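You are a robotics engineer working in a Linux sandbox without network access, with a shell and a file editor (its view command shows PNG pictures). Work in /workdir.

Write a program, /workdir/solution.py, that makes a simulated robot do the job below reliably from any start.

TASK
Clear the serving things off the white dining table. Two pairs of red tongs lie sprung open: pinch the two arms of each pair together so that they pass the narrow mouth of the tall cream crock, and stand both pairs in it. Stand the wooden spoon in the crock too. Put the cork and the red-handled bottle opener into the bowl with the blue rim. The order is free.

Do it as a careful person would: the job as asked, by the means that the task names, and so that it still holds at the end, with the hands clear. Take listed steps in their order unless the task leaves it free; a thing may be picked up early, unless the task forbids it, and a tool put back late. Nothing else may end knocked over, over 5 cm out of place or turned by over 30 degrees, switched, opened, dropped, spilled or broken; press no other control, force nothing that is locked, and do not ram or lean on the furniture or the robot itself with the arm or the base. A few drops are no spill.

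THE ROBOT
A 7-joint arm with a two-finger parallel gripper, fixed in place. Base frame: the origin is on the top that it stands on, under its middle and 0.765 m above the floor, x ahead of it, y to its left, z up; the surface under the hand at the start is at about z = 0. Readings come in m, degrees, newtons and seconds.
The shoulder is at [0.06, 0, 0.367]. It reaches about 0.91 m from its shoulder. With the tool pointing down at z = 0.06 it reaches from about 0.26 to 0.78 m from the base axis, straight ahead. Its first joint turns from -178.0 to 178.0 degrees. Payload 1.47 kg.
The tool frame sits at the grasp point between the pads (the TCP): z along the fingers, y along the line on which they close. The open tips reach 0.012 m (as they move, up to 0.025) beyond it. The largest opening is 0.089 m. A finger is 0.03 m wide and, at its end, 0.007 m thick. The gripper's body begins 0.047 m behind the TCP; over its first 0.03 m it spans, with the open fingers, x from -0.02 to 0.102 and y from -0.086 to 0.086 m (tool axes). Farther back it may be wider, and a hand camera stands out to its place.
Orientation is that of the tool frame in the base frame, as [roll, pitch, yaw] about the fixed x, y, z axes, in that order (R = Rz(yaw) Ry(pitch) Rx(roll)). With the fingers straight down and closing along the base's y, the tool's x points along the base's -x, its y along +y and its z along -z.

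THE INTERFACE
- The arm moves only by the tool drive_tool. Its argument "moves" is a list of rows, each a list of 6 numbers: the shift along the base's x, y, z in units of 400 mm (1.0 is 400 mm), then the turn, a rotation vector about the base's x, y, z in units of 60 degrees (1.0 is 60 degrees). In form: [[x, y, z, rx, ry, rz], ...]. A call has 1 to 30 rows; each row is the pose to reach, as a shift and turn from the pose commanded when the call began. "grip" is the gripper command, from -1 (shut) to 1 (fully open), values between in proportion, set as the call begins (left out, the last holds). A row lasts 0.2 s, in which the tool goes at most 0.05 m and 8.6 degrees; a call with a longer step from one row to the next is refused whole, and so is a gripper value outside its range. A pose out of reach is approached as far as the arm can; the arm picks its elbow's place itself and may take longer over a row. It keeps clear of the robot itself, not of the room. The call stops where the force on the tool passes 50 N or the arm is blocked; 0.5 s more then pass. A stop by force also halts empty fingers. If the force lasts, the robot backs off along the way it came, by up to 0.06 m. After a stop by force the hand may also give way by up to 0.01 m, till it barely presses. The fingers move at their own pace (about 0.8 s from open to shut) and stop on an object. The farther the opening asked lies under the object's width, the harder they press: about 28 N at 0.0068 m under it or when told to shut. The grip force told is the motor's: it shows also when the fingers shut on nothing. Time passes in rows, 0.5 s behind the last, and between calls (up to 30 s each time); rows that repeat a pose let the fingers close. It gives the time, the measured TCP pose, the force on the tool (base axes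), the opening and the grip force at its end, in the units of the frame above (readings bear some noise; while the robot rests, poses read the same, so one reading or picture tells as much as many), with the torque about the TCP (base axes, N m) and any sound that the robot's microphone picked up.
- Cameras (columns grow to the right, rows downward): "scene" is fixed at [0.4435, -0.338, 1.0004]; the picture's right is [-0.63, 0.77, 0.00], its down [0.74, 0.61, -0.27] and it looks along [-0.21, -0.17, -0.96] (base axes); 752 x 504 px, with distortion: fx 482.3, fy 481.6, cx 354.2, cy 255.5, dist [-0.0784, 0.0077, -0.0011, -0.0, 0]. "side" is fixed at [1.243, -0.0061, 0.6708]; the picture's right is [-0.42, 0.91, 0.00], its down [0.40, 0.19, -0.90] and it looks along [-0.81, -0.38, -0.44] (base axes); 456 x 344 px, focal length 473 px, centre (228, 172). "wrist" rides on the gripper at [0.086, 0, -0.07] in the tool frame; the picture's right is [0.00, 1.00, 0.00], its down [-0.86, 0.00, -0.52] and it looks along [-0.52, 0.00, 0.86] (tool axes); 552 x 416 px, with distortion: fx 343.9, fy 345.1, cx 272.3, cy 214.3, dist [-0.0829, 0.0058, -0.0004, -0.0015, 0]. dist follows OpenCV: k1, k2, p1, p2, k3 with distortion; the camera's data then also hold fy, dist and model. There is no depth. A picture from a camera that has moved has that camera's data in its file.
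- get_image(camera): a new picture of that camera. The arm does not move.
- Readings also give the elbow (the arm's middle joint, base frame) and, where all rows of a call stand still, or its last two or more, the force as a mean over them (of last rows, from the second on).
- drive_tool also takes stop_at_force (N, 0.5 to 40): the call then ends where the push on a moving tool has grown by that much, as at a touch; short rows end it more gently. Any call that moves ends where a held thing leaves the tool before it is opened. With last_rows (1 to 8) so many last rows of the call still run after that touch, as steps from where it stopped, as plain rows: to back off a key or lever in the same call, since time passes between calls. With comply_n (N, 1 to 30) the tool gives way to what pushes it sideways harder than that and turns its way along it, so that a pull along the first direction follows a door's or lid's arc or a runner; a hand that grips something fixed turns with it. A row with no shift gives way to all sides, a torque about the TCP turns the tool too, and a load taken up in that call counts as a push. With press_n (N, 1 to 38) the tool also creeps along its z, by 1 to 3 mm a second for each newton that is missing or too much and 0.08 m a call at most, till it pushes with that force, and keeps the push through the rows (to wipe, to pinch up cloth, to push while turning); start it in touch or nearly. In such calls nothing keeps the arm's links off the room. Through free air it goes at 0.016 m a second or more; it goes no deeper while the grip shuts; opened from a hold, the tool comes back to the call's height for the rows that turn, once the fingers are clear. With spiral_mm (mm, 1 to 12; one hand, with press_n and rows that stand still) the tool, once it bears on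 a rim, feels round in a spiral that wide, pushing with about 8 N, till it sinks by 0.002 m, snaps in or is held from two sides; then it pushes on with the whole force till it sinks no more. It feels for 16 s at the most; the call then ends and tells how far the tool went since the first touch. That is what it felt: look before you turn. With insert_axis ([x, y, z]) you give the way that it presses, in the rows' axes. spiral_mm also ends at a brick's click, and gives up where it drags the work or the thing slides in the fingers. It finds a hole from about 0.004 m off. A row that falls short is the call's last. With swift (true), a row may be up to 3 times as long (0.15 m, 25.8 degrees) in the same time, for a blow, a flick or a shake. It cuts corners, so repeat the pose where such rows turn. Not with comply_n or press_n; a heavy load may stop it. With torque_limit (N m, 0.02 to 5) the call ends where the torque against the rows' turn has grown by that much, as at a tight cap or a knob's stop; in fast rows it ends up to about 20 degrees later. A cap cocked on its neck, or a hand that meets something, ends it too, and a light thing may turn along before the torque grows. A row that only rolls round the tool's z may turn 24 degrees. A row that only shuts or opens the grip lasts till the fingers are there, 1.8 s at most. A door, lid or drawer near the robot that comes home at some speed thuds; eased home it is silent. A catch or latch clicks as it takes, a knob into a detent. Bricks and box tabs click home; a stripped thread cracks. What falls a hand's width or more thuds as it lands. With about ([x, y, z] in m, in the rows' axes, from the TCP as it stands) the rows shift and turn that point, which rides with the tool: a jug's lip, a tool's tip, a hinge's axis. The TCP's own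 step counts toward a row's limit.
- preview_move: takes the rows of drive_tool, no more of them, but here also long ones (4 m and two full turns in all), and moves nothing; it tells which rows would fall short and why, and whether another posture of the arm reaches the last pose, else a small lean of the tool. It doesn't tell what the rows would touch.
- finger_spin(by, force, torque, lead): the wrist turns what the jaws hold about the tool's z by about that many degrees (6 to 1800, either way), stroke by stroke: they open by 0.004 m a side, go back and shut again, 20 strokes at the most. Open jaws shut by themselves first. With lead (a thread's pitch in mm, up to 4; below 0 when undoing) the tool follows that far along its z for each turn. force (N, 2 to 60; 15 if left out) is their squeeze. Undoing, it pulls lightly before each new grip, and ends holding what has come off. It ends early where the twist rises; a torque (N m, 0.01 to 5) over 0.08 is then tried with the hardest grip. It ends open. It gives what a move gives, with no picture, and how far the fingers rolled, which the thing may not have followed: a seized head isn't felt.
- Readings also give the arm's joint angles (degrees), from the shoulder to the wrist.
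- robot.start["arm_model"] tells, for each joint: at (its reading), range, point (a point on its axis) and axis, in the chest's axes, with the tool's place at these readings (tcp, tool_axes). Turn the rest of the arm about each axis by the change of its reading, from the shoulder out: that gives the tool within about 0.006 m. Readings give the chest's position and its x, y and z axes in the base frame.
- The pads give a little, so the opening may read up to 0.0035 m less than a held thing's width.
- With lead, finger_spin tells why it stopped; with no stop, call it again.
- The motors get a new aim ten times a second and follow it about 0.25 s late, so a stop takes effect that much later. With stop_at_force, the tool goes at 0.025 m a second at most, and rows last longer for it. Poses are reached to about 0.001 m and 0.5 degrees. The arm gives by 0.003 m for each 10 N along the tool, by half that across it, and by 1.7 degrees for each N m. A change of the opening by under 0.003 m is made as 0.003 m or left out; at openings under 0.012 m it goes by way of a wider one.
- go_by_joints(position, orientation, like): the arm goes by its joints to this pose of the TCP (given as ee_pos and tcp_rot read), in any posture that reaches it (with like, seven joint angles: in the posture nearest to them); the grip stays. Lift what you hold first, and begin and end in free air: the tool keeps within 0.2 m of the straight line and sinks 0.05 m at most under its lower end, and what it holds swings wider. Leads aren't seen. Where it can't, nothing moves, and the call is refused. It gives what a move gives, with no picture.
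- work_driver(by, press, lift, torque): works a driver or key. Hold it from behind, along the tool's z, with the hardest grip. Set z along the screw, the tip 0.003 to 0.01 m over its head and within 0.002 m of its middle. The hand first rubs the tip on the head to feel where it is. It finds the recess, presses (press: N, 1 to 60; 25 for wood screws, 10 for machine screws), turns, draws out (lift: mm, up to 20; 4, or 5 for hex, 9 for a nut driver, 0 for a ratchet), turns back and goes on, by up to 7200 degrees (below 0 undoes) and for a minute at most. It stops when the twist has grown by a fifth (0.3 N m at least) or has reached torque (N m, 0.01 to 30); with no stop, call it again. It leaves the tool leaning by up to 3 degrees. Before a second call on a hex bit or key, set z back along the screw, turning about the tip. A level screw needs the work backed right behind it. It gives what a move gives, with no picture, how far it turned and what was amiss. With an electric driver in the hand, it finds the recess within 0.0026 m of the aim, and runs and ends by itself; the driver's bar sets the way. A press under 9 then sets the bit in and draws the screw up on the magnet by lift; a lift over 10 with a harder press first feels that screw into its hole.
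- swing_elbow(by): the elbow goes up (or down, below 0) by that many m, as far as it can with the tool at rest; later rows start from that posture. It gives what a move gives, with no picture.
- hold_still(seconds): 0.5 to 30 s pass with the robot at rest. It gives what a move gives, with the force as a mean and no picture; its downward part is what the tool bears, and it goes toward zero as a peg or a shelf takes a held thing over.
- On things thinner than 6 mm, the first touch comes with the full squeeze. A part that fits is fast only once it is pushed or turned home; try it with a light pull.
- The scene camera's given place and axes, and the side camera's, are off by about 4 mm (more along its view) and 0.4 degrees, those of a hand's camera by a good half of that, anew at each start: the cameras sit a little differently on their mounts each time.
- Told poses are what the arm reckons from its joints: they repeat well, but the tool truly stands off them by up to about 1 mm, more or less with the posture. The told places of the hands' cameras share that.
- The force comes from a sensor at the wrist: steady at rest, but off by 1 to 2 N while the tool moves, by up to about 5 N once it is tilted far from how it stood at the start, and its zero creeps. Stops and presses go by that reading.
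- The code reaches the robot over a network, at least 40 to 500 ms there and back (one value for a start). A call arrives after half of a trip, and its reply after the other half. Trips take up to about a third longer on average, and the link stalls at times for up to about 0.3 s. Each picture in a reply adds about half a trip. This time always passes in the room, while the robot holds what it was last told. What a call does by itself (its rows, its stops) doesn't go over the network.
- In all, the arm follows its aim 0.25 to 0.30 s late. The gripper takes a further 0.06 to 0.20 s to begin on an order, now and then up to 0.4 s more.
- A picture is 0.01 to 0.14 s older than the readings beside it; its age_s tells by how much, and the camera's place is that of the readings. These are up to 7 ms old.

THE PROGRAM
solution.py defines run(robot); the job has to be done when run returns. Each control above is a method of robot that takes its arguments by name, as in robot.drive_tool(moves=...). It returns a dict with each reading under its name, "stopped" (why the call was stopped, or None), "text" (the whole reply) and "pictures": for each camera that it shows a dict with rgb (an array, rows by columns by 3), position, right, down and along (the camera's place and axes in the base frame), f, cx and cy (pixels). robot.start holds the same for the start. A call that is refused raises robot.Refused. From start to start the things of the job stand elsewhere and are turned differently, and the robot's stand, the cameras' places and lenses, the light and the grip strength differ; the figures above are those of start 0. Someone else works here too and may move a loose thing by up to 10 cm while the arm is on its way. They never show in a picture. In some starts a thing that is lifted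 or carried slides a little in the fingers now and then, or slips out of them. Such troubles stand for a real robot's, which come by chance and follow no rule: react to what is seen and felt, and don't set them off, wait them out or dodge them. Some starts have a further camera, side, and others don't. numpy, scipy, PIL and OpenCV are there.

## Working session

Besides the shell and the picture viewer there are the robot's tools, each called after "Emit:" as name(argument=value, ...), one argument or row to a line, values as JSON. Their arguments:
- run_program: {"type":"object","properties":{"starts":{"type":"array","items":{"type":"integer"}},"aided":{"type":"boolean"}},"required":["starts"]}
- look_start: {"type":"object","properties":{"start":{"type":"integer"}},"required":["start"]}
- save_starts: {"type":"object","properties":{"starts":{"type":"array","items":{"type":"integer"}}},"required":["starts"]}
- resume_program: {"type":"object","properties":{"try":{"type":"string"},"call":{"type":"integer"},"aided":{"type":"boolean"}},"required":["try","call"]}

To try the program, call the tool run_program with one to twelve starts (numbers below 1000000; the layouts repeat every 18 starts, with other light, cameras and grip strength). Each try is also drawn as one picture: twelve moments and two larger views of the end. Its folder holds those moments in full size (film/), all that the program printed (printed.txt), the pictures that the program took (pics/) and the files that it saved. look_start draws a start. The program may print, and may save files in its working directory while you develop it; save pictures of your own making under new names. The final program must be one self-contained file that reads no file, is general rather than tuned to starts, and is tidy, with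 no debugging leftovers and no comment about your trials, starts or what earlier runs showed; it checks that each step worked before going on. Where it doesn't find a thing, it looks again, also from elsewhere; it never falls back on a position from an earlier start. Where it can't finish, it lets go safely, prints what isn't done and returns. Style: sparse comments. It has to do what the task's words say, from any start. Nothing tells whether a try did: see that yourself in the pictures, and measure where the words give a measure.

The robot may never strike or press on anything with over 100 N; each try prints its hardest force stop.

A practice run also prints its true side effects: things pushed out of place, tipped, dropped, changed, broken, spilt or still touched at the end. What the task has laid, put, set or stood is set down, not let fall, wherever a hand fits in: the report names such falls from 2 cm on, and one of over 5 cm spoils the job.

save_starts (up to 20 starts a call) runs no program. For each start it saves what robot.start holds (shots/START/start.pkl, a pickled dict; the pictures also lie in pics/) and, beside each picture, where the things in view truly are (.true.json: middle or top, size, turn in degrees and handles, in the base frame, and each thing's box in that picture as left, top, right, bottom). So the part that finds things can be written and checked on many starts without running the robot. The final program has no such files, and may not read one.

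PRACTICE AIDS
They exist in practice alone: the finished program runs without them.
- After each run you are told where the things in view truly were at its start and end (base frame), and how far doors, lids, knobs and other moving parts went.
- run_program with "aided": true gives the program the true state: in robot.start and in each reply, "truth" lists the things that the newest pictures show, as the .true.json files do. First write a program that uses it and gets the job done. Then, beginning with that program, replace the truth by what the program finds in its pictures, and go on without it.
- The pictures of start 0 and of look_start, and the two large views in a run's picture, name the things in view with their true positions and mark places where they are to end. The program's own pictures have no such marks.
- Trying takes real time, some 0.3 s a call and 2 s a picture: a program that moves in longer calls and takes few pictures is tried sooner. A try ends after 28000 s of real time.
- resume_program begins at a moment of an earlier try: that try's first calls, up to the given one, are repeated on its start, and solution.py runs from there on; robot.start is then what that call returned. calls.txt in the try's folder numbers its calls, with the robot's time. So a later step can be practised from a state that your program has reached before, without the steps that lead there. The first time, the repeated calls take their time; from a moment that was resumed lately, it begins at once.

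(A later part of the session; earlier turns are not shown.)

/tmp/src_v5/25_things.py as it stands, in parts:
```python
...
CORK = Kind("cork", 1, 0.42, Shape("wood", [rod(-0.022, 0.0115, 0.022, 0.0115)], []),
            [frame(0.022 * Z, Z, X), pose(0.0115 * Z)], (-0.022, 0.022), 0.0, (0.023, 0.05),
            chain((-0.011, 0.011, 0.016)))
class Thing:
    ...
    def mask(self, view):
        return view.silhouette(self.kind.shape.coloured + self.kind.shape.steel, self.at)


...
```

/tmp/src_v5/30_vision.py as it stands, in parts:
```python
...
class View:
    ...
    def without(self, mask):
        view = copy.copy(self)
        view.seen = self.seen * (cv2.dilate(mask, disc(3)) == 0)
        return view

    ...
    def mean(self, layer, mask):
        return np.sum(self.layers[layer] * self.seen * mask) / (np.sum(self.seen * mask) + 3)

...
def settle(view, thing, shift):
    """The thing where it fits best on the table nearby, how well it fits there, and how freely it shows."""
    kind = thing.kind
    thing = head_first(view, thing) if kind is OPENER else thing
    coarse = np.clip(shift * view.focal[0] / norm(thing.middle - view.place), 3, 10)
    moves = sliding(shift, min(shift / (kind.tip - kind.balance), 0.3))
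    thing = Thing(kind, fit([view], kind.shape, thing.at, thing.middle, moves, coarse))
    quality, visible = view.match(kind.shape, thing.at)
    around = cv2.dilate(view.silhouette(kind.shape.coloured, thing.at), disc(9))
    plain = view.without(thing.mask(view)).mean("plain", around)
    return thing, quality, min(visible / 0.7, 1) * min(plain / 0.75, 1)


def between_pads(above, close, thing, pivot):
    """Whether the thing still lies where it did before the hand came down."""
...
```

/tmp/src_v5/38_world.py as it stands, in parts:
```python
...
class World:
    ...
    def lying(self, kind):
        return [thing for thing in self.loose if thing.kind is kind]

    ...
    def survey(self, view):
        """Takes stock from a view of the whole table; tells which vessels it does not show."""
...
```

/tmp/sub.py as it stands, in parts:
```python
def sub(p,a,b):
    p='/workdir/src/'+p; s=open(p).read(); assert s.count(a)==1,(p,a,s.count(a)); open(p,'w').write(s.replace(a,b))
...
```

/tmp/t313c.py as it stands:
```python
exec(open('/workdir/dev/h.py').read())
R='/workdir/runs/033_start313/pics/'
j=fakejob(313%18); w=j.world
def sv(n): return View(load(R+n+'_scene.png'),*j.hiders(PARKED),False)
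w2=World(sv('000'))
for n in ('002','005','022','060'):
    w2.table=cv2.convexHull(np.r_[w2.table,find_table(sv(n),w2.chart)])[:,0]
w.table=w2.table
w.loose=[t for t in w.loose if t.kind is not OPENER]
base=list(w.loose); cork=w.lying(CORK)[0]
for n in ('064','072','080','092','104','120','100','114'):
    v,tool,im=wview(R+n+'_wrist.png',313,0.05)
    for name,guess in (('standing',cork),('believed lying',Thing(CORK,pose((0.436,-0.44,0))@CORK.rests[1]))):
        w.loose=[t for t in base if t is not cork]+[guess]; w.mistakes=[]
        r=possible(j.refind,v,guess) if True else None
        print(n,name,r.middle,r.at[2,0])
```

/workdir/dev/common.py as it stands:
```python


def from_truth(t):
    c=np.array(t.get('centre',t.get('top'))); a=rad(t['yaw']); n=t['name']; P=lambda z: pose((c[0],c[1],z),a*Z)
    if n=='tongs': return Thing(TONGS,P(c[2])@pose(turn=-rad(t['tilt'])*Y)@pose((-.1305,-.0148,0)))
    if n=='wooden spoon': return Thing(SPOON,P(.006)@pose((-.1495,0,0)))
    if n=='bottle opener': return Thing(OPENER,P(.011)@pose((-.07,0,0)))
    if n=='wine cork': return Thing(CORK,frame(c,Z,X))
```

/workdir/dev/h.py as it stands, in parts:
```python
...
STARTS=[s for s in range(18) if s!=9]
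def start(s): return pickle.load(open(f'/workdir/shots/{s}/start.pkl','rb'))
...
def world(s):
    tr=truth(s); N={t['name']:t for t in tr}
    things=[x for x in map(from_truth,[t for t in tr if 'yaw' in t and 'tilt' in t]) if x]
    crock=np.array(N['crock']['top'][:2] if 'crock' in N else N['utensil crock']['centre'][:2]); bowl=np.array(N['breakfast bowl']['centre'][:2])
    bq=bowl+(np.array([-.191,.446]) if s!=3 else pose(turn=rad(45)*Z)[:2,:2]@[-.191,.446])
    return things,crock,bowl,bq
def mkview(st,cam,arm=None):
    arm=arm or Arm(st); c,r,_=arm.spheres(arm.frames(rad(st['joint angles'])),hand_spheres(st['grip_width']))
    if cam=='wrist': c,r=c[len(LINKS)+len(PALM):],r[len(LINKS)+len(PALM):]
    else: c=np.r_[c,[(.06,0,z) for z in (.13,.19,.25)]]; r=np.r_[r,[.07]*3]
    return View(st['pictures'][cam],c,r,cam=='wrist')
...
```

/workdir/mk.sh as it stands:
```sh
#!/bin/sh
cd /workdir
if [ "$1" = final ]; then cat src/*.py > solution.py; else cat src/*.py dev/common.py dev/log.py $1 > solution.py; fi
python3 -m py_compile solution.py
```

```bash
cd /workdir && sed -n 338,760p src/40_job.py
```

```text
        return self.choose(*self.bowl_task(kind)(grip))

    def lay_in_bowl(self):
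        kind, world = self.held.kind, self.world
        for leeway in (0.012, 0.012, 0.012, 0.018, 0.028):
            track, q = self.plan_bowl(*self.held)
            self.go(q)
            planned = world.bowl
            moved = self.find_vessel(self.wrist_view(), BOWL_LIP)
            track = shifted(track, np.r_[world.bowl - planned, 0])
            hand = gripping(kind.held_width + BOWL_RELEASE)
            if moved > 0.02 or not self.clear(world.room(emptied=BOWL_LIP), track, hand, 0.004):
                continue
            self.move(track[:1], 0.06)
            if self.set_down(track[-1], 0.003) > leeway:
                cloud = carry(self.held_at(), kind.cloud)
                world.bumps.append(cloud[cloud[:, 2] < cloud[:, 2].min() + 0.005].mean(0) - (*world.bowl, 0))
            elif self.over_bowl():
                break
            self.move(track[:1], 0.06)
        else:
            raise Trouble("it could not be lowered into the bowl")
        self.release(self.driver.opening + BOWL_RELEASE)
        self.move(track[:1], 0.05)
        if not world.spot_in_bowl(self.wrist_view(), kind):
            raise Trouble("it does not show in the bowl")

    def over_bowl(self):
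        """Whether the bowl is still under the hand, as far as the hand's camera can tell from here."""
        view = self.wrist_view()
        xy, score, visible = find_rim(view, BOWL_LIP, self.world.bowl, 0.02)
        if score < 0.3 and (view.place[2] < BOWL_RIM + 0.04 or visible < 0.2):
            return view.mean("blue", view.silhouette([BOWL + (*self.world.bowl, 0)], np.eye(4))) > 0.02
        return score > 0.3 and norm(xy - self.world.bowl) < 0.012

    def slot(self, kind):
        return SPOON_SLOT if kind is SPOON else TONGS_SLOTS[TONGS in self.world.stood]

    def plan_crock(self, kind, grip):
        world = self.world
        if CROCK_LIP not in world.vessels:
            raise NoWay("the crock was not found")
        room = world.room(emptied=CROCK_LIP)
        outward = np.arctan2(*(world.crock - self.arm.shoulder[:2])[::-1])
        bearings = [(outward + rad(a), abs(a + 15) / 40) for a in range(-60, 61, 15)]
        if world.stood and self.bearing is not None:
            bearings = [(self.bearing + rad(a), abs(a) / 5) for a in (0, -12, 12, -25, 25)]
        return self.choose(room, into_crock(kind, grip, world.crock, bearings, self.slot(kind)), hand_spheres(0.036),
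                           lambda track: room.hand_gap(track[:3], carried(kind, grip)).min() > 0)

    def stand_in_crock(self):
        self.find_grip(self.wrist_view(), True)
        ahead = 0
        for aside in (0, 0, 0, -0.006, 0.006):
            # How deep the thing sits in the fingers is known only roughly; the way down is felt.
            kind, grip = self.held
            track, q = possible(self.plan_crock, kind, grip) or self.plan_crock(kind, grip @ pose(0.014 * X))
            bearing = np.arctan2(*(track[3] - track[2])[1::-1, 3])
            self.go(q)
            view = self.wrist_view()
            self.find_grip(view, True)
            if self.find_vessel(view, CROCK_LIP) < 0.025:
                met = self.insert(bearing, (ahead, aside))
                if met == "floor":
                    break
                ahead += 0.008 if met == "rim" else -0.006
        else:
            raise Trouble("it could not be lowered into the crock")
        self.release(self.driver.opening + 0.018)
        self.move([self.driver.tool @ pose(-0.1 * Z)], 0.05)

    def held_at(self):
        return self.driver.tool @ self.held.grip

    def clearance(self):
        """How high the held thing's tip is over the crock's floor."""
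        return spot(self.held_at(), self.held.kind.tip * X)[2] - CROCK_FLOOR

    def insert(self, bearing, dodge):
        """Lowers the held thing into the crock; tells what it met. Short of the floor it is drawn out again."""
        kind, world = self.held.kind, self.world
        slot = self.slot(kind)
        entry = standing(kind, world.crock, bearing, np.add(slot.entry, dodge))

        def tool(at, length):
            return drawn_out(at, length) @ inv(self.held.grip)

        def lower():
            self.feel([tool(entry, HOVER), tool(entry, 0.035)], 0.025, 4.5)
            for line in slot.leans if self.clearance() < 0.05 else ():
                self.feel([tool(standing(kind, world.crock, bearing, line), 0.035)], 0.02, 5)
                self.feel([tool(self.held_at(), -0.018 - self.clearance())], 0.012, 3)
                if self.clearance() < 0.011:
                    break
            if self.clearance() >= 0.025:
                return "contents" if self.clearance() < 0.16 else "rim"
            return "floor" if inside_crock(self.wrist_view(), kind, world.crock, self.held_at()) else "rim"

        met, behind = "contents", -0.07 * heading(bearing)
        self.move([shifted(tool(entry, HOVER), behind)], 0.1)
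        if not self.feel([tool(entry, HOVER)], 0.025, 4):
            self.find_grip(self.wrist_view(), False)
            self.bearing = self.bearing if world.stood else bearing
            met = lower()
            if met == "floor":
                return met
            self.move([tool(entry, max(self.clearance(), 0.04)), tool(entry, HOVER)], 0.05)
        self.move([shifted(tool(entry, HOVER), behind)], 0.06)
        return met

    def lay_on_table(self):
        """Lays the held thing on a free place, turned so that it can be taken well.

        If it has sagged in the fingers, the table levels it; tongs taken on edge are tilted to sink flat."""
        (thing, grip), world, room = self.as_taken, self.world, self.world.room()
        kind, opening, origin = thing.kind, widths(thing.kind, grip)[1], thing.middle * (1, 1, 0)
        sag = max(-spot(thing.at @ inv(grip) @ self.held.grip, kind.tip * X)[2], abs(inv(grip)[0, 3] - kind.balance))
        tilts = [about(0.012 * Z, rad(a) * unit(thing.at[:3, 0] * (1, 1, 0))) for a in (45, -45)]
        points = self.table_points()
        points = points[world.on_table(points[:, :2], 0.07) & (np.abs(norm(points, axis=1) - 0.55) < 0.2)][::2]
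        ways = []
        for point, turn, tilt in itertools.product(points, rad(np.arange(-180, 180, 20)),
                                                   tilts if thing.on_edge else [np.eye(4)]):
            motion = pose(point, turn * Z) @ tilt @ pose(-origin)
            at = motion @ thing.at
            spheres = carry(at, kind.spheres[:, :3])
            spare = min(room.tree.query(spheres)[0].min(), room.distance(spheres).min(), 0.09)
            if spare > 0.045 and world.on_table(spheres[:, :2], 0.035).all():
                wrist = point if kind in FOR_BOWL else spot(at, -0.08 * X)
                price = 6 * max(abs(norm(wrist[:2]) - 0.48) - 0.08, 0) - 12 * spare
                as_before = norm(point - origin) < 0.08 and abs(turn) < 0.5
                price += 0.15 * abs(turn) + norm(point - self.driver.tool[:3, 3]) + as_before
                ways += [(track_to(raised(at, gap) @ inv(grip), (0.08 + sag) * motion[:3, 2]), price + 30 * gap)
                         for gap in (0.002, 0.012)]
        ways = gather(ways)

        def retakable(track):
            at = track[-1] @ grip
            return possible(self.plan_grip, Thing(kind, frame(at[:3, 3], at[:3, 0], Z) if thing.on_edge else at), True)

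        try:
            track, q = self.choose(room, ways, gripping(opening), retakable)
        except NoWay:
            track, q = self.choose(room, ways, gripping(opening))
        self.go(q)
        if self.set_down(track[-1], 0.015) > 0.04:
            raise Trouble("it could not be lowered to the table")
        self.release(opening)
        self.move(track[:1], 0.05)

    # ------------------------------------------------------------ making room

    def slides(self, crock, shift):
        """Whether the crock's way over the table is free."""
        room, foot = self.world.room(CROCK_LIP), CROCK[CROCK[:, 2] < 0.07]
        way = np.concatenate([foot + (*xy, 0) for xy in np.linspace(crock, crock + shift, 6)[1:]])
        return (min(room.tree.query(way)[0].min(), room.distance(way).min()) > 0.008
                and self.world.on_table(crock + shift, 0.08))

    def plan_draw(self, crock, shift):
        tracks, prices = on_rim(crock, unit(np.r_[shift, 0]))
        tracks = np.concatenate([tracks, shifted(tracks, np.r_[shift, 0])[:, ::-1]], 1)
        return self.choose(self.world.room(CROCK_LIP), Ways(tracks, prices), hand_spheres(RIM_OPENING))

    def way_aside(self, thing):
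        """Where to draw the empty crock so that the hand gets at a thing behind it, or None."""
        world, options = self.world, []
        if world.stood or CROCK_LIP not in world.vessels:
            return None
        crock, ways = world.crock, grips(thing, False)
        for a, length in itertools.product(rad(np.arange(0, 360, 15)), (0.04, 0.06, 0.08, 0.1)):
            shift = length * heading(a)[:2]
            if self.slides(crock, shift):
                with world.crock_at(crock + shift):
                    best, prices = self.planner.shortlist(world.room(thing), ways, gripping(thing.kind.span), 12)
                options += [(prices[best].mean() - 0.1 * len(best) + 5 * length, *shift)] if len(best) else []
        for _, *shift in sorted(options)[:12]:
            shift = np.array(shift)
            with world.crock_at(crock + shift):
                helps = possible(self.plan_grip, thing, False)
            if helps and possible(self.plan_draw, crock, shift) and possible(self.plan_draw, crock + shift, -shift):
                return shift
        return None

    def make_room(self, thing):
        """Draws the crock away from the thing, or else lays a close neighbour elsewhere."""
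        shift = self.way_aside(thing)
        if shift is not None:
            self.behind_crock = thing.kind
            return self.draw_crock(shift)
        for other in self.world.loose:
            close = other is not thing and cKDTree(thing.cloud).query(other.cloud)[0].min() < 0.03
            plan = close and possible(self.plan_grip, other, False)
            if plan:
                self.take(other, False, *plan)
                return self.lay_on_table()
        raise NoWay("the hand cannot get at it")

    def draw_crock(self, shift):
        world, driver = self.world, self.driver
        planned = world.crock
        track, q = self.plan_draw(planned, shift)
        self.go(q, RIM_OPENING)
        if self.find_vessel(self.wrist_view(), CROCK_LIP) > 0.015:
            raise Trouble("the crock is not where it was")
        track = shifted(track, np.r_[world.crock - planned, 0])
        self.move(track[:3], 0.025, 4)
        driver.grip(0)
        pinched = 0.005 < driver.opening < 0.016
        if pinched:
            self.feel([raised(T, 0.003) for T in track[2:4]], 0.025, 20)
            self.move([raised(driver.tool, -0.003)], 0.02)
            gone = (driver.tool - track[2])[:2, 3]
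            world.vessels[CROCK_LIP], self.drawn = world.crock + gone, self.drawn + gone
        driver.grip(RIM_OPENING)
        self.move([raised(driver.tool, 0.06)], 0.05)
        if not pinched:
            raise Trouble("the fingers did not close on the crock's wall")

    def put_crock_back(self):
        ways = [share * spot(pose(turn=rad(a) * Z), np.r_[-self.drawn, 0])[:2]
                for share, a in itertools.product((1, 0.8, 0.6), (0, 12, -12))]
        for shift in ways:
            if self.slides(self.world.crock, shift) and possible(self.plan_draw, self.world.crock, shift):
                return self.draw_crock(shift)
        raise NoWay("there is no way to put it back")

    # ------------------------------------------------------------ the whole

    def look_for(self, kind):
        """Looks for a thing that the scene camera does not show on the table."""
        world = self.world

        def spotted(view):
            thing = world.spot_thing(view, kind, world.chart)
            if thing:
                world.note(thing)
            return thing is not None

        if kind in FOR_BOWL and BOWL_LIP in world.vessels:
            if world.spot_in_bowl(self.peer_at(np.r_[world.bowl, 0.03], (0.3, 0.4)), kind):
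                return
        world.mistakes = [mistake for mistake in world.mistakes if mistake[0] is not kind]
        if not self.sweep(spotted):
            raise NoWay("it was not found")

    def plan_any(self, things):
        """One of the things, whether it can go straight to its place, and how to take it."""
        kind = things[0].kind
        finals = (True, False) if self.missed_grips < 2 else (False, True)
        if kind is self.behind_crock and kind not in FOR_BOWL:
            finals = (False,)
        for final, thing in itertools.product(finals, things):
            plan = possible(self.plan_grip, thing, final)
            if plan:
                return thing, final, *plan
        return None

    def clear_away(self, kind, turn):
        world = self.world
        if not world.lying(kind):
            self.look_for(kind)
        things = world.lying(kind)[::(-1) ** turn]
        if not things:
            return
        plan = self.plan_any(things) if world.unplaced(kind) else None
        if plan is None:
            thing = self.refind(self.peer_at(things[0].middle, (0.3, 0.4, 0.5)), things[0])
            plan = self.plan_any([thing])
            if plan is None:
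                return self.make_room(thing)
        final = self.take(*plan)
        self.behind_crock = None
        if not final:
            self.lay_on_table()
        elif kind in FOR_BOWL:
            self.lay_in_bowl()
        else:
            self.stand_in_crock()

    def recover(self):
        """Ends with an empty hand in free air."""
        for tries_left in (3, 2, 1, 0):
            if self.held and not self.holding():
                self.note_empty_hand()
            self.withdraw()
            if not self.held:
                return
            if tries_left:
                with contextlib.suppress(*self.mishaps):
                    self.lay_on_table()
        self.driver.through([raised(self.driver.tool, -0.6)], 0.025, 3)
        self.release(self.driver.opening + 0.02)
        self.withdraw()

    def undone(self):
        world = self.world
        kinds = [kind for kind in ORDER if not world or world.unplaced(kind) or world.lying(kind)]
        return kinds + [CROCK_LIP] * bool(norm(self.drawn) > 0.025)

    def next_due(self, setbacks):
        due = [item for item in self.undone() if setbacks[item] < PATIENCE]
        # The spoon's bowl does not pass tongs that stand in the crock.
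        due = [item for item in due if item is not TONGS or SPOON not in due]
        item = min(due, key=lambda item: setbacks[item] // 4, default=None)
        return CROCK_LIP if CROCK_LIP in due and item is not self.behind_crock else item

    def run(self):
        self.driver.through([raised(self.driver.tool, CLEAR_HEIGHT - self.driver.tool[2, 3])])
        self.world = World(self.scene_view())
        setbacks = collections.Counter()
        for _ in range(40):
            item = None
            try:
                self.take_stock()
                item = self.next_due(setbacks)
                if item is None:
                    return
                if item is CROCK_LIP:
                    self.put_crock_back()
                else:
                    self.clear_away(item, setbacks[item])
            except self.mishaps as trouble:
                print(f"{item.name if item else 'looking round'}: {trouble}")
                setbacks[item] += 2 if isinstance(trouble, NoWay) else 1
                self.world.doubt(item)
                self.recover()


def run(robot):
    job = Job(robot)
    try:
        job.run()
    except job.mishaps as trouble:
        print(f"Stopped: {trouble}")
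    left = ["putting the crock back" if item is CROCK_LIP else item.name for item in job.undone()]
    print("Not done: " + ", ".join(left) if left else "All done.")
```

```bash
cd /workdir && python3 - <<'E'
exec(open('/tmp/sub.py').read())
sub('30_vision.py','''    plain = view.without(thing.mask(view)).mean("plain", around)
    return''','''    plain = view.without(thing.mask(view)).mean("plain", around)
    # A strip of wooden floor at the picture's border can look like the cork.
    if kind is CORK and around[1:-1, 1:-1].sum() < around.sum():
        plain = min(plain, 0.33)
    return''')
E
python3 /tmp/t313c.py; cat > /tmp/tall.py <<'E'
exec(open('/workdir/dev/h.py').read())
for s in STARTS:
    st=start(s); v=mkview(st,'scene'); w=World(v); w.survey(v); th,cr,bo,bq=world(s)
    t=[x for x in th if x.kind is CORK]; f=w.lying(CORK)
    print(s,'true',t and t[0].middle,'err mm',(1000*(f[0].middle-t[0].middle)).round() if f and t else (len(f),len(t)))
E
python3 /tmp/tall.py
```

```text
064 standing [ 0.4327 -0.4438  0.022 ] 0.9999999999999999
064 believed lying [ 0.4327 -0.4438  0.022 ] 0.9999999999999999
072 standing [ 0.4322 -0.4438  0.022 ] 1.0
072 believed lying [ 0.4322 -0.4438  0.022 ] 1.0
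080 standing [ 0.4328 -0.4444  0.022 ] 0.9999999999999999
080 believed lying [ 0.4328 -0.4444  0.022 ] 0.9999999999999999
092 standing [ 0.4325 -0.4443  0.022 ] 0.9999999999999998
092 believed lying [ 0.4325 -0.4443  0.022 ] 0.9999999999999998
104 standing [ 0.4326 -0.4442  0.022 ] 0.9999999999999998
104 believed lying [ 0.4326 -0.4442  0.022 ] 0.9999999999999998
120 standing [ 0.4328 -0.4441  0.022 ] 0.9999999999999999
120 believed lying [ 0.4328 -0.4441  0.022 ] 0.9999999999999999
100 standing [ 0.4331 -0.4431  0.022 ] 0.9999999999999999
100 believed lying [ 0.4331 -0.4431  0.022 ] 0.9999999999999999
114 standing [ 0.4326 -0.4434  0.022 ] 0.9999999999999999
114 believed lying [ 0.4326 -0.4434  0.022 ] 0.9999999999999999
0 true [ 0.552 -0.615  0.022] err mm [-5.  5. -0.]
1 true [ 0.394 -0.429  0.022] err mm [-11.  -2.   0.]
2 true [ 0.462 -0.721  0.022] err mm [0. 5. 0.]
3 true [0.64  0.013 0.022] err mm [ 4.  7. -0.]
4 true [ 0.424 -0.455  0.022] err mm [1. 1. 0.]
5 true [ 0.32  -0.464  0.022] err mm [-0. -1.  0.]
6 true [ 0.445 -0.711  0.022] err mm [-6. -5. -0.]
7 true [ 0.434 -0.444  0.022] err mm [0. 4. 0.]
8 true [ 0.494 -0.482  0.022] err mm [ 1. -1. -0.]
10 true [ 0.421 -0.413  0.022] err mm [-4. -8. -0.]
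11 true [ 0.211 -0.446  0.022] err mm [ 2.  6. -0.]
12 true [ 0.409 -0.564  0.022] err mm [-1.  7.  0.]
13 true [ 0.399 -0.542  0.022] err mm [ 5.  1. -0.]
14 true [ 0.31  -0.482  0.022] err mm [ 1.  1. -0.]
15 true [ 0.489 -0.571  0.022] err mm [-4.  0.  0.]
16 true [ 0.412 -0.477  0.022] err mm [ 2.  7. -0.]
17 true [ 0.405 -0.538  0.022] err mm [ 4. -1. -0.]
```

```bash
cd /workdir && ./mk.sh final && cp solution.py /tmp/final_v3.py && diff /tmp/final_v2.py solution.py; awk 'length>120' solution.py | wc -l; grep -n "open(\|truth\|pickle\|imwrite\|import " solution.py
```

```text
793a794,796
>     # A strip of wooden floor at the picture's border can look like the cork.
>     if kind is CORK and around[1:-1, 1:-1].sum() < around.sum():
>         plain = min(plain, 0.33)
1535,1536c1538,1541
<         if kind is CORK or thing.on_edge or quality * free < kind.sure:
<             seen = (world.spot_thing(view, kind, Chart(thing.middle[:2], 0.3, 0.002), thing, quality * free - 0.03)
---
>         missing = quality * free < kind.sure
>         if missing or kind is CORK or thing.on_edge:
>             chart = Chart(thing.middle[:2], 0.08 if kind is CORK and not missing else 0.3, 0.002)
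>             seen = (world.spot_thing(view, kind, chart, thing, quality * free - 0.03)
0
2:import collections
3:import contextlib
4:import copy
5:import functools
6:import itertools
8:import cv2
9:import numpy as np
10:from scipy.sparse.csgraph import dijkstra
11:from scipy.spatial import cKDTree
12:from scipy.spatial.transform import Rotation
```

Emit:
run_program(
  starts=[313,325,326,327,328,329,330,331,332,333],
)

```text
start 313: the program ran to its end; ended at 441 s after 172 calls; force stops 0; side effects: none; picture: runs/035_start313/film.png
truly, at the start (base frame, m): wine cork middle [0.434, -0.444, 0.022], turned 14.0 degrees; breakfast bowl middle [0.184, -0.778, 0.033], turned 135.0 degrees; bottle opener middle [0.028, -0.566, 0.012], turned 135.0 degrees; wooden spoon middle [0.184, -0.58, 0.008], turned -135.0 degrees; crock top [0.475, -0.574, 0.005], turned -59.0 degrees; tongs middle [0.41, -0.346, 0.013], turned -135.0 degrees; tongs middle [0.283, -0.304, 0.015], turned -135.0 degrees; tied bouquet middle [-0.007, -0.332, 0.214], turned 135.0 degrees; glass vase middle [-0.007, -0.332, 0.118], turned 135.0 degrees; utensil crock middle [0.475, -0.574, 0.101], turned -59.0 degrees
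truly, at the end (base frame, m): wine cork middle [0.169, -0.766, 0.029], turned -24.0 degrees; breakfast bowl middle [0.184, -0.778, 0.033], turned 135.0 degrees; bottle opener middle [0.206, -0.756, 0.051], turned 72.0 degrees; wooden spoon middle [0.504, -0.574, 0.151], turned -94.0 degrees; tongs middle [0.454, -0.56, 0.149], turned 28.0 degrees; tongs middle [0.462, -0.578, 0.14], turned 113.0 degrees; tied bouquet middle [-0.007, -0.332, 0.214], turned 135.0 degrees
truly, parts that move: remote channel button slides from 0 (shut) to 2 (open) mm: -0 at the start, -0 to -0 on the way, -0 at the end; remote power button slides from 0 (shut) to 2 (open) mm: -0 at the start, -0 to -0 on the way, -0 at the end
All done.

start 325: the program ran to its end; ended at 387 s after 155 calls; force stops 0; side effects: none; picture: runs/035_start325/film.png
truly, at the start (base frame, m): wine cork middle [0.394, -0.429, 0.022], turned 47.0 degrees; breakfast bowl middle [0.184, -0.778, 0.033], turned 135.0 degrees; bottle opener middle [0.028, -0.566, 0.012], turned 135.0 degrees; wooden spoon middle [0.184, -0.58, 0.008], turned -135.0 degrees; crock top [0.456, -0.622, 0.005], turned -77.0 degrees; tongs middle [0.41, -0.346, 0.013], turned -135.0 degrees; tongs middle [0.283, -0.304, 0.015], turned -135.0 degrees; tied bouquet middle [-0.007, -0.332, 0.214], turned 135.0 degrees; glass vase middle [-0.007, -0.332, 0.118], turned 135.0 degrees
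truly, at the end (base frame, m): wine cork middle [0.164, -0.757, 0.032], turned -5.0 degrees; breakfast bowl middle [0.181, -0.775, 0.033], turned 136.0 degrees; bottle opener middle [0.169, -0.796, 0.05], turned -118.0 degrees; wooden spoon middle [0.478, -0.632, 0.153], turned -171.0 degrees; tongs middle [0.435, -0.611, 0.141], turned -46.0 degrees; tongs middle [0.439, -0.632, 0.14], turned 112.0 degrees; tied bouquet middle [-0.007, -0.332, 0.214], turned 135.0 degrees; glass vase middle [-0.007, -0.332, 0.118], turned 135.0 degrees
truly, parts that move: remote channel button slides from 0 (shut) to 2 (open) mm: -0 at the start, -0 to -0 on the way, -0 at the end; remote power button slides from 0 (shut) to 2 (open) mm: -0 at the start, -0 to -0 on the way, -0 at the end
All done.

start 326: the program ran to its end; ended at 576 s after 225 calls; force stops 0; side effects: none; picture: runs/035_start326/film.png
truly, at the start (base frame, m): wine cork middle [0.462, -0.721, 0.022], turned 51.0 degrees; breakfast bowl middle [0.219, -0.813, 0.033], turned 135.0 degrees; bottle opener middle [0.064, -0.601, 0.012], turned 135.0 degrees; wooden spoon middle [0.219, -0.615, 0.008], turned -135.0 degrees; crock top [0.402, -0.581, 0.005], turned 55.0 degrees; tongs middle [0.446, -0.381, 0.013], turned -135.0 degrees; tongs middle [0.318, -0.339, 0.015], turned -135.0 degrees; tied bouquet middle [0.028, -0.368, 0.214], turned 135.0 degrees; glass vase middle [0.028, -0.368, 0.118], turned 135.0 degrees; utensil crock middle [0.402, -0.581, 0.101], turned 55.0 degrees
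truly, at the end (base frame, m): wine cork middle [0.214, -0.791, 0.032], turned -7.0 degrees; breakfast bowl middle [0.22, -0.812, 0.033], turned 137.0 degrees; bottle opener middle [0.238, -0.809, 0.055], turned -162.0 degrees; wooden spoon middle [0.415, -0.602, 0.151], turned 161.0 degrees; tongs middle [0.386, -0.568, 0.141], turned 20.0 degrees; tongs middle [0.395, -0.598, 0.14], turned 119.0 degrees; tied bouquet middle [0.028, -0.368, 0.214], turned 135.0 degrees
truly, parts that move: remote channel button slides from 0 (shut) to 2 (open) mm: -0 at the start, -0 to -0 on the way, -0 at the end; remote power button slides from 0 (shut) to 2 (open) mm: -0 at the start, -0 to -0 on the way, -0 at the end
All done.

start 327: the program ran to its end; ended at 535 s after 222 calls; force stops 0; side effects: none; picture: runs/035_start327/film.png
truly, at the start (base frame, m): wine cork middle [0.64, 0.013, 0.022], turned -147.0 degrees; breakfast bowl middle [0.68, -0.42, 0.033], turned 180.0 degrees; bottle opener middle [0.42, -0.38, 0.012], turned 180.0 degrees; wooden spoon middle [0.54, -0.28, 0.008], turned -90.0 degrees; tongs middle [0.535, 0.045, 0.013], turned -90.0 degrees; tongs middle [0.415, -0.015, 0.015], turned -90.0 degrees; tied bouquet middle [0.23, -0.24, 0.214], turned 180.0 degrees; utensil crock middle [0.706, -0.103, 0.101], turned -95.0 degrees; glass vase middle [0.23, -0.24, 0.118], turned 180.0 degrees
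truly, at the end (base frame, m): wine cork middle [0.658, -0.409, 0.033], turned -178.0 degrees; breakfast bowl middle [0.68, -0.42, 0.033], turned -180.0 degrees; bottle opener middle [0.678, -0.445, 0.05], turned -93.0 degrees; wooden spoon middle [0.727, -0.111, 0.15], turned 111.0 degrees; tongs middle [0.714, -0.122, 0.14], turned 158.0 degrees; tongs middle [0.685, -0.109, 0.141], turned 15.0 degrees
truly, parts that move: remote channel button slides from 0 (shut) to 2 (open) mm: -0 at the start, -0 to -0 on the way, -0 at the end; remote power button slides from 0 (shut) to 2 (open) mm: -0 at the start, -0 to -0 on the way, -0 at the end
tongs: it has turned too far in the fingers
All done.

start 328: the program ran to its end; ended at 355 s after 147 calls; force stops 0; side effects: none; picture: runs/035_start328/film.png
truly, at the start (base frame, m): wine cork middle [0.424, -0.455, 0.022], turned -82.0 degrees; breakfast bowl middle [0.184, -0.778, 0.033], turned 135.0 degrees; bottle opener middle [0.028, -0.566, 0.012], turned 135.0 degrees; wooden spoon middle [0.184, -0.58, 0.008], turned -135.0 degrees; crock top [0.419, -0.61, 0.005], turned -6.0 degrees; tongs middle [0.41, -0.346, 0.013], turned -135.0 degrees; tongs middle [0.283, -0.304, 0.015], turned -135.0 degrees; tied bouquet middle [-0.007, -0.332, 0.214], turned 135.0 degrees; glass vase middle [-0.007, -0.332, 0.118], turned 135.0 degrees; utensil crock middle [0.419, -0.61, 0.101], turned -6.0 degrees
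truly, at the end (base frame, m): wine cork middle [0.165, -0.751, 0.025], turned -152.0 degrees; breakfast bowl middle [0.181, -0.776, 0.033], turned 135.0 degrees; bottle opener middle [0.173, -0.801, 0.05], turned -105.0 degrees; wooden spoon middle [0.439, -0.623, 0.153], turned 172.0 degrees; tongs middle [0.407, -0.592, 0.141], turned -83.0 degrees; tongs middle [0.408, -0.613, 0.142], turned 117.0 degrees; tied bouquet middle [-0.007, -0.332, 0.214], turned 135.0 degrees
truly, parts that move: remote channel button slides from 0 (shut) to 2 (open) mm: -0 at the start, -0 to -0 on the way, -0 at the end; remote power button slides from 0 (shut) to 2 (open) mm: -0 at the start, -0 to -0 on the way, -0 at the end
All done.

start 329: the program ran to its end; ended at 459 s after 208 calls; force stops 0; side effects: none; picture: runs/035_start329/film.png
truly, at the start (base frame, m): wine cork middle [0.32, -0.464, 0.022], turned -2.0 degrees; breakfast bowl middle [0.148, -0.742, 0.033], turned 135.0 degrees; bottle opener middle [-0.007, -0.53, 0.012], turned 135.0 degrees; wooden spoon middle [0.148, -0.544, 0.008], turned -135.0 degrees; crock top [0.396, -0.537, 0.005], turned -139.0 degrees; tongs middle [0.375, -0.311, 0.013], turned -135.0 degrees; tongs middle [0.247, -0.268, 0.015], turned -135.0 degrees; utensil crock middle [0.396, -0.537, 0.101], turned -139.0 degrees; tied bouquet middle [-0.042, -0.297, 0.214], turned 135.0 degrees; glass vase middle [-0.042, -0.297, 0.118], turned 135.0 degrees; remote channel button middle [0.558, -0.471, 0.022], slid to -0.0 (shut 0.0, open 0.002)
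truly, at the end (base frame, m): wine cork middle [0.14, -0.721, 0.032], turned 21.0 degrees; breakfast bowl middle [0.149, -0.743, 0.033], turned 134.0 degrees; bottle opener middle [0.12, -0.759, 0.052], turned -152.0 degrees; wooden spoon middle [0.417, -0.549, 0.149], turned -144.0 degrees; tongs middle [0.377, -0.524, 0.141], turned -46.0 degrees; tongs middle [0.378, -0.543, 0.14], turned 101.0 degrees
truly, parts that move: remote channel button slides from 0 (shut) to 2 (open) mm: -0 at the start, -0 to -0 on the way, -0 at the end; remote power button slides from 0 (shut) to 2 (open) mm: -0 at the start, -0 to -0 on the way, -0 at the end
bottle opener: it slipped out of the fingers
bottle opener: it slipped out of the fingers
All done.

start 330: the program ran to its end; ended at 469 s after 201 calls; force stops 0; side effects: none; picture: runs/035_start330/film.png
truly, at the start (base frame, m): wine cork middle [0.445, -0.711, 0.022], turned 71.0 degrees; breakfast bowl middle [0.184, -0.778, 0.033], turned 135.0 degrees; bottle opener middle [0.028, -0.566, 0.012], turned 135.0 degrees; wooden spoon middle [0.184, -0.58, 0.008], turned -135.0 degrees; crock top [0.354, -0.636, 0.005], turned 135.0 degrees; tongs middle [0.434, -0.514, 0.015], turned 135.0 degrees; tongs middle [0.283, -0.304, 0.015], turned -135.0 degrees; tied bouquet middle [-0.007, -0.332, 0.214], turned 135.0 degrees; glass vase middle [-0.007, -0.332, 0.118], turned 135.0 degrees
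truly, at the end (base frame, m): wine cork middle [0.163, -0.761, 0.036], turned 74.0 degrees; breakfast bowl middle [0.184, -0.778, 0.033], turned 135.0 degrees; bottle opener middle [0.175, -0.801, 0.05], turned -103.0 degrees; wooden spoon middle [0.377, -0.65, 0.153], turned 173.0 degrees; crock top [0.355, -0.637, 0.005], turned 134.0 degrees; tongs middle [0.339, -0.618, 0.142], turned -60.0 degrees; tongs middle [0.339, -0.641, 0.14], turned 100.0 degrees; tied bouquet middle [-0.007, -0.332, 0.214], turned 135.0 degrees; glass vase middle [-0.007, -0.332, 0.118], turned 135.0 degrees
truly, parts that move: remote channel button slides from 0 (shut) to 2 (open) mm: -0 at the start, -0 to -0 on the way, -0 at the end; remote power button slides from 0 (shut) to 2 (open) mm: -0 at the start, -0 to -0 on the way, -0 at the end
All done.

start 331: the program ran to its end; ended at 418 s after 161 calls; force stops 0; side effects: none; picture: runs/035_start331/film.png
truly, at the start (base frame, m): wine cork middle [0.434, -0.444, 0.022], turned 14.0 degrees; breakfast bowl middle [0.184, -0.778, 0.033], turned 135.0 degrees; bottle opener middle [0.028, -0.566, 0.012], turned 135.0 degrees; wooden spoon middle [0.184, -0.58, 0.008], turned -135.0 degrees; crock top [0.475, -0.574, 0.005], turned -59.0 degrees; tongs middle [0.41, -0.346, 0.013], turned -135.0 degrees; tongs middle [0.283, -0.304, 0.015], turned -135.0 degrees; tied bouquet middle [-0.007, -0.332, 0.214], turned 135.0 degrees; glass vase middle [-0.007, -0.332, 0.118], turned 135.0 degrees
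truly, at the end (base frame, m): wine cork middle [0.161, -0.765, 0.029], turned 29.0 degrees; breakfast bowl middle [0.182, -0.775, 0.033], turned 136.0 degrees; bottle opener middle [0.169, -0.797, 0.05], turned -118.0 degrees; wooden spoon middle [0.501, -0.592, 0.152], turned 80.0 degrees; tongs middle [0.473, -0.593, 0.141], turned 132.0 degrees; tongs middle [0.458, -0.569, 0.141], turned 24.0 degrees; tied bouquet middle [-0.007, -0.332, 0.214], turned 135.0 degrees; glass vase middle [-0.007, -0.332, 0.118], turned 135.0 degrees
truly, parts that move: remote channel button slides from 0 (shut) to 2 (open) mm: -0 at the start, -0 to -0 on the way, -0 at the end; remote power button slides from 0 (shut) to 2 (open) mm: -0 at the start, -0 to -0 on the way, -0 at the end
All done.

start 332: the program ran to its end; ended at 456 s after 187 calls; force stops 0; side effects: none; picture: runs/035_start332/film.png
truly, at the start (base frame, m): wine cork middle [0.494, -0.482, 0.022], turned 85.0 degrees; breakfast bowl middle [0.219, -0.813, 0.033], turned 135.0 degrees; bottle opener middle [0.064, -0.601, 0.012], turned 135.0 degrees; wooden spoon middle [0.219, -0.615, 0.008], turned -135.0 degrees; tongs middle [0.446, -0.381, 0.013], turned -135.0 degrees; tongs middle [0.285, -0.399, 0.015], turned -153.0 degrees; tied bouquet middle [0.028, -0.368, 0.214], turned 135.0 degrees; glass vase middle [0.028, -0.368, 0.118], turned 135.0 degrees; utensil crock middle [0.414, -0.59, 0.101], turned -129.0 degrees
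truly, at the end (base frame, m): wine cork middle [0.226, -0.794, 0.029], turned 29.0 degrees; breakfast bowl middle [0.219, -0.813, 0.033], turned 135.0 degrees; bottle opener middle [0.245, -0.812, 0.054], turned -166.0 degrees; wooden spoon middle [0.432, -0.612, 0.152], turned 73.0 degrees; tongs middle [0.403, -0.575, 0.142], turned -82.0 degrees; tongs middle [0.401, -0.599, 0.14], turned 98.0 degrees; tied bouquet middle [0.028, -0.368, 0.214], turned 135.0 degrees
truly, parts that move: remote channel button slides from 0 (shut) to 2 (open) mm: -0 at the start, -0 to -0 on the way, -0 at the end; remote power button slides from 0 (shut) to 2 (open) mm: -0 at the start, -0 to -0 on the way, -0 at the end
All done.

start 333: the program ran to its end; ended at 363 s after 154 calls; force stops 0; side effects: none; picture: runs/035_start333/film.png
truly, at the start (base frame, m): wine cork middle [0.404, -0.442, 0.022], turned 60.0 degrees; breakfast bowl middle [0.184, -0.778, 0.033], turned 135.0 degrees; bottle opener middle [0.028, -0.566, 0.012], turned 135.0 degrees; wooden spoon middle [0.184, -0.58, 0.008], turned -135.0 degrees; tongs middle [0.41, -0.346, 0.013], turned -135.0 degrees; tongs middle [0.283, -0.304, 0.015], turned -135.0 degrees; tied bouquet middle [-0.007, -0.332, 0.214], turned 135.0 degrees; glass vase middle [-0.007, -0.332, 0.118], turned 135.0 degrees
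truly, at the end (base frame, m): wine cork middle [0.158, -0.764, 0.029], turned -1.0 degrees; breakfast bowl middle [0.179, -0.773, 0.033], turned 136.0 degrees; bottle opener middle [0.167, -0.796, 0.05], turned -117.0 degrees; wooden spoon middle [0.555, -0.655, 0.153], turned 158.0 degrees; tongs middle [0.518, -0.627, 0.14], turned 12.0 degrees; tongs middle [0.526, -0.65, 0.141], turned 110.0 degrees
truly, parts that move: remote power button slides from 0 (shut) to 2 (open) mm: -0 at the start, -0 to -0 on the way, -0 at the end; remote channel button slides from 0 (shut) to 2 (open) mm: -0 at the start, -0 to -0 on the way, -0 at the end
All done.
```

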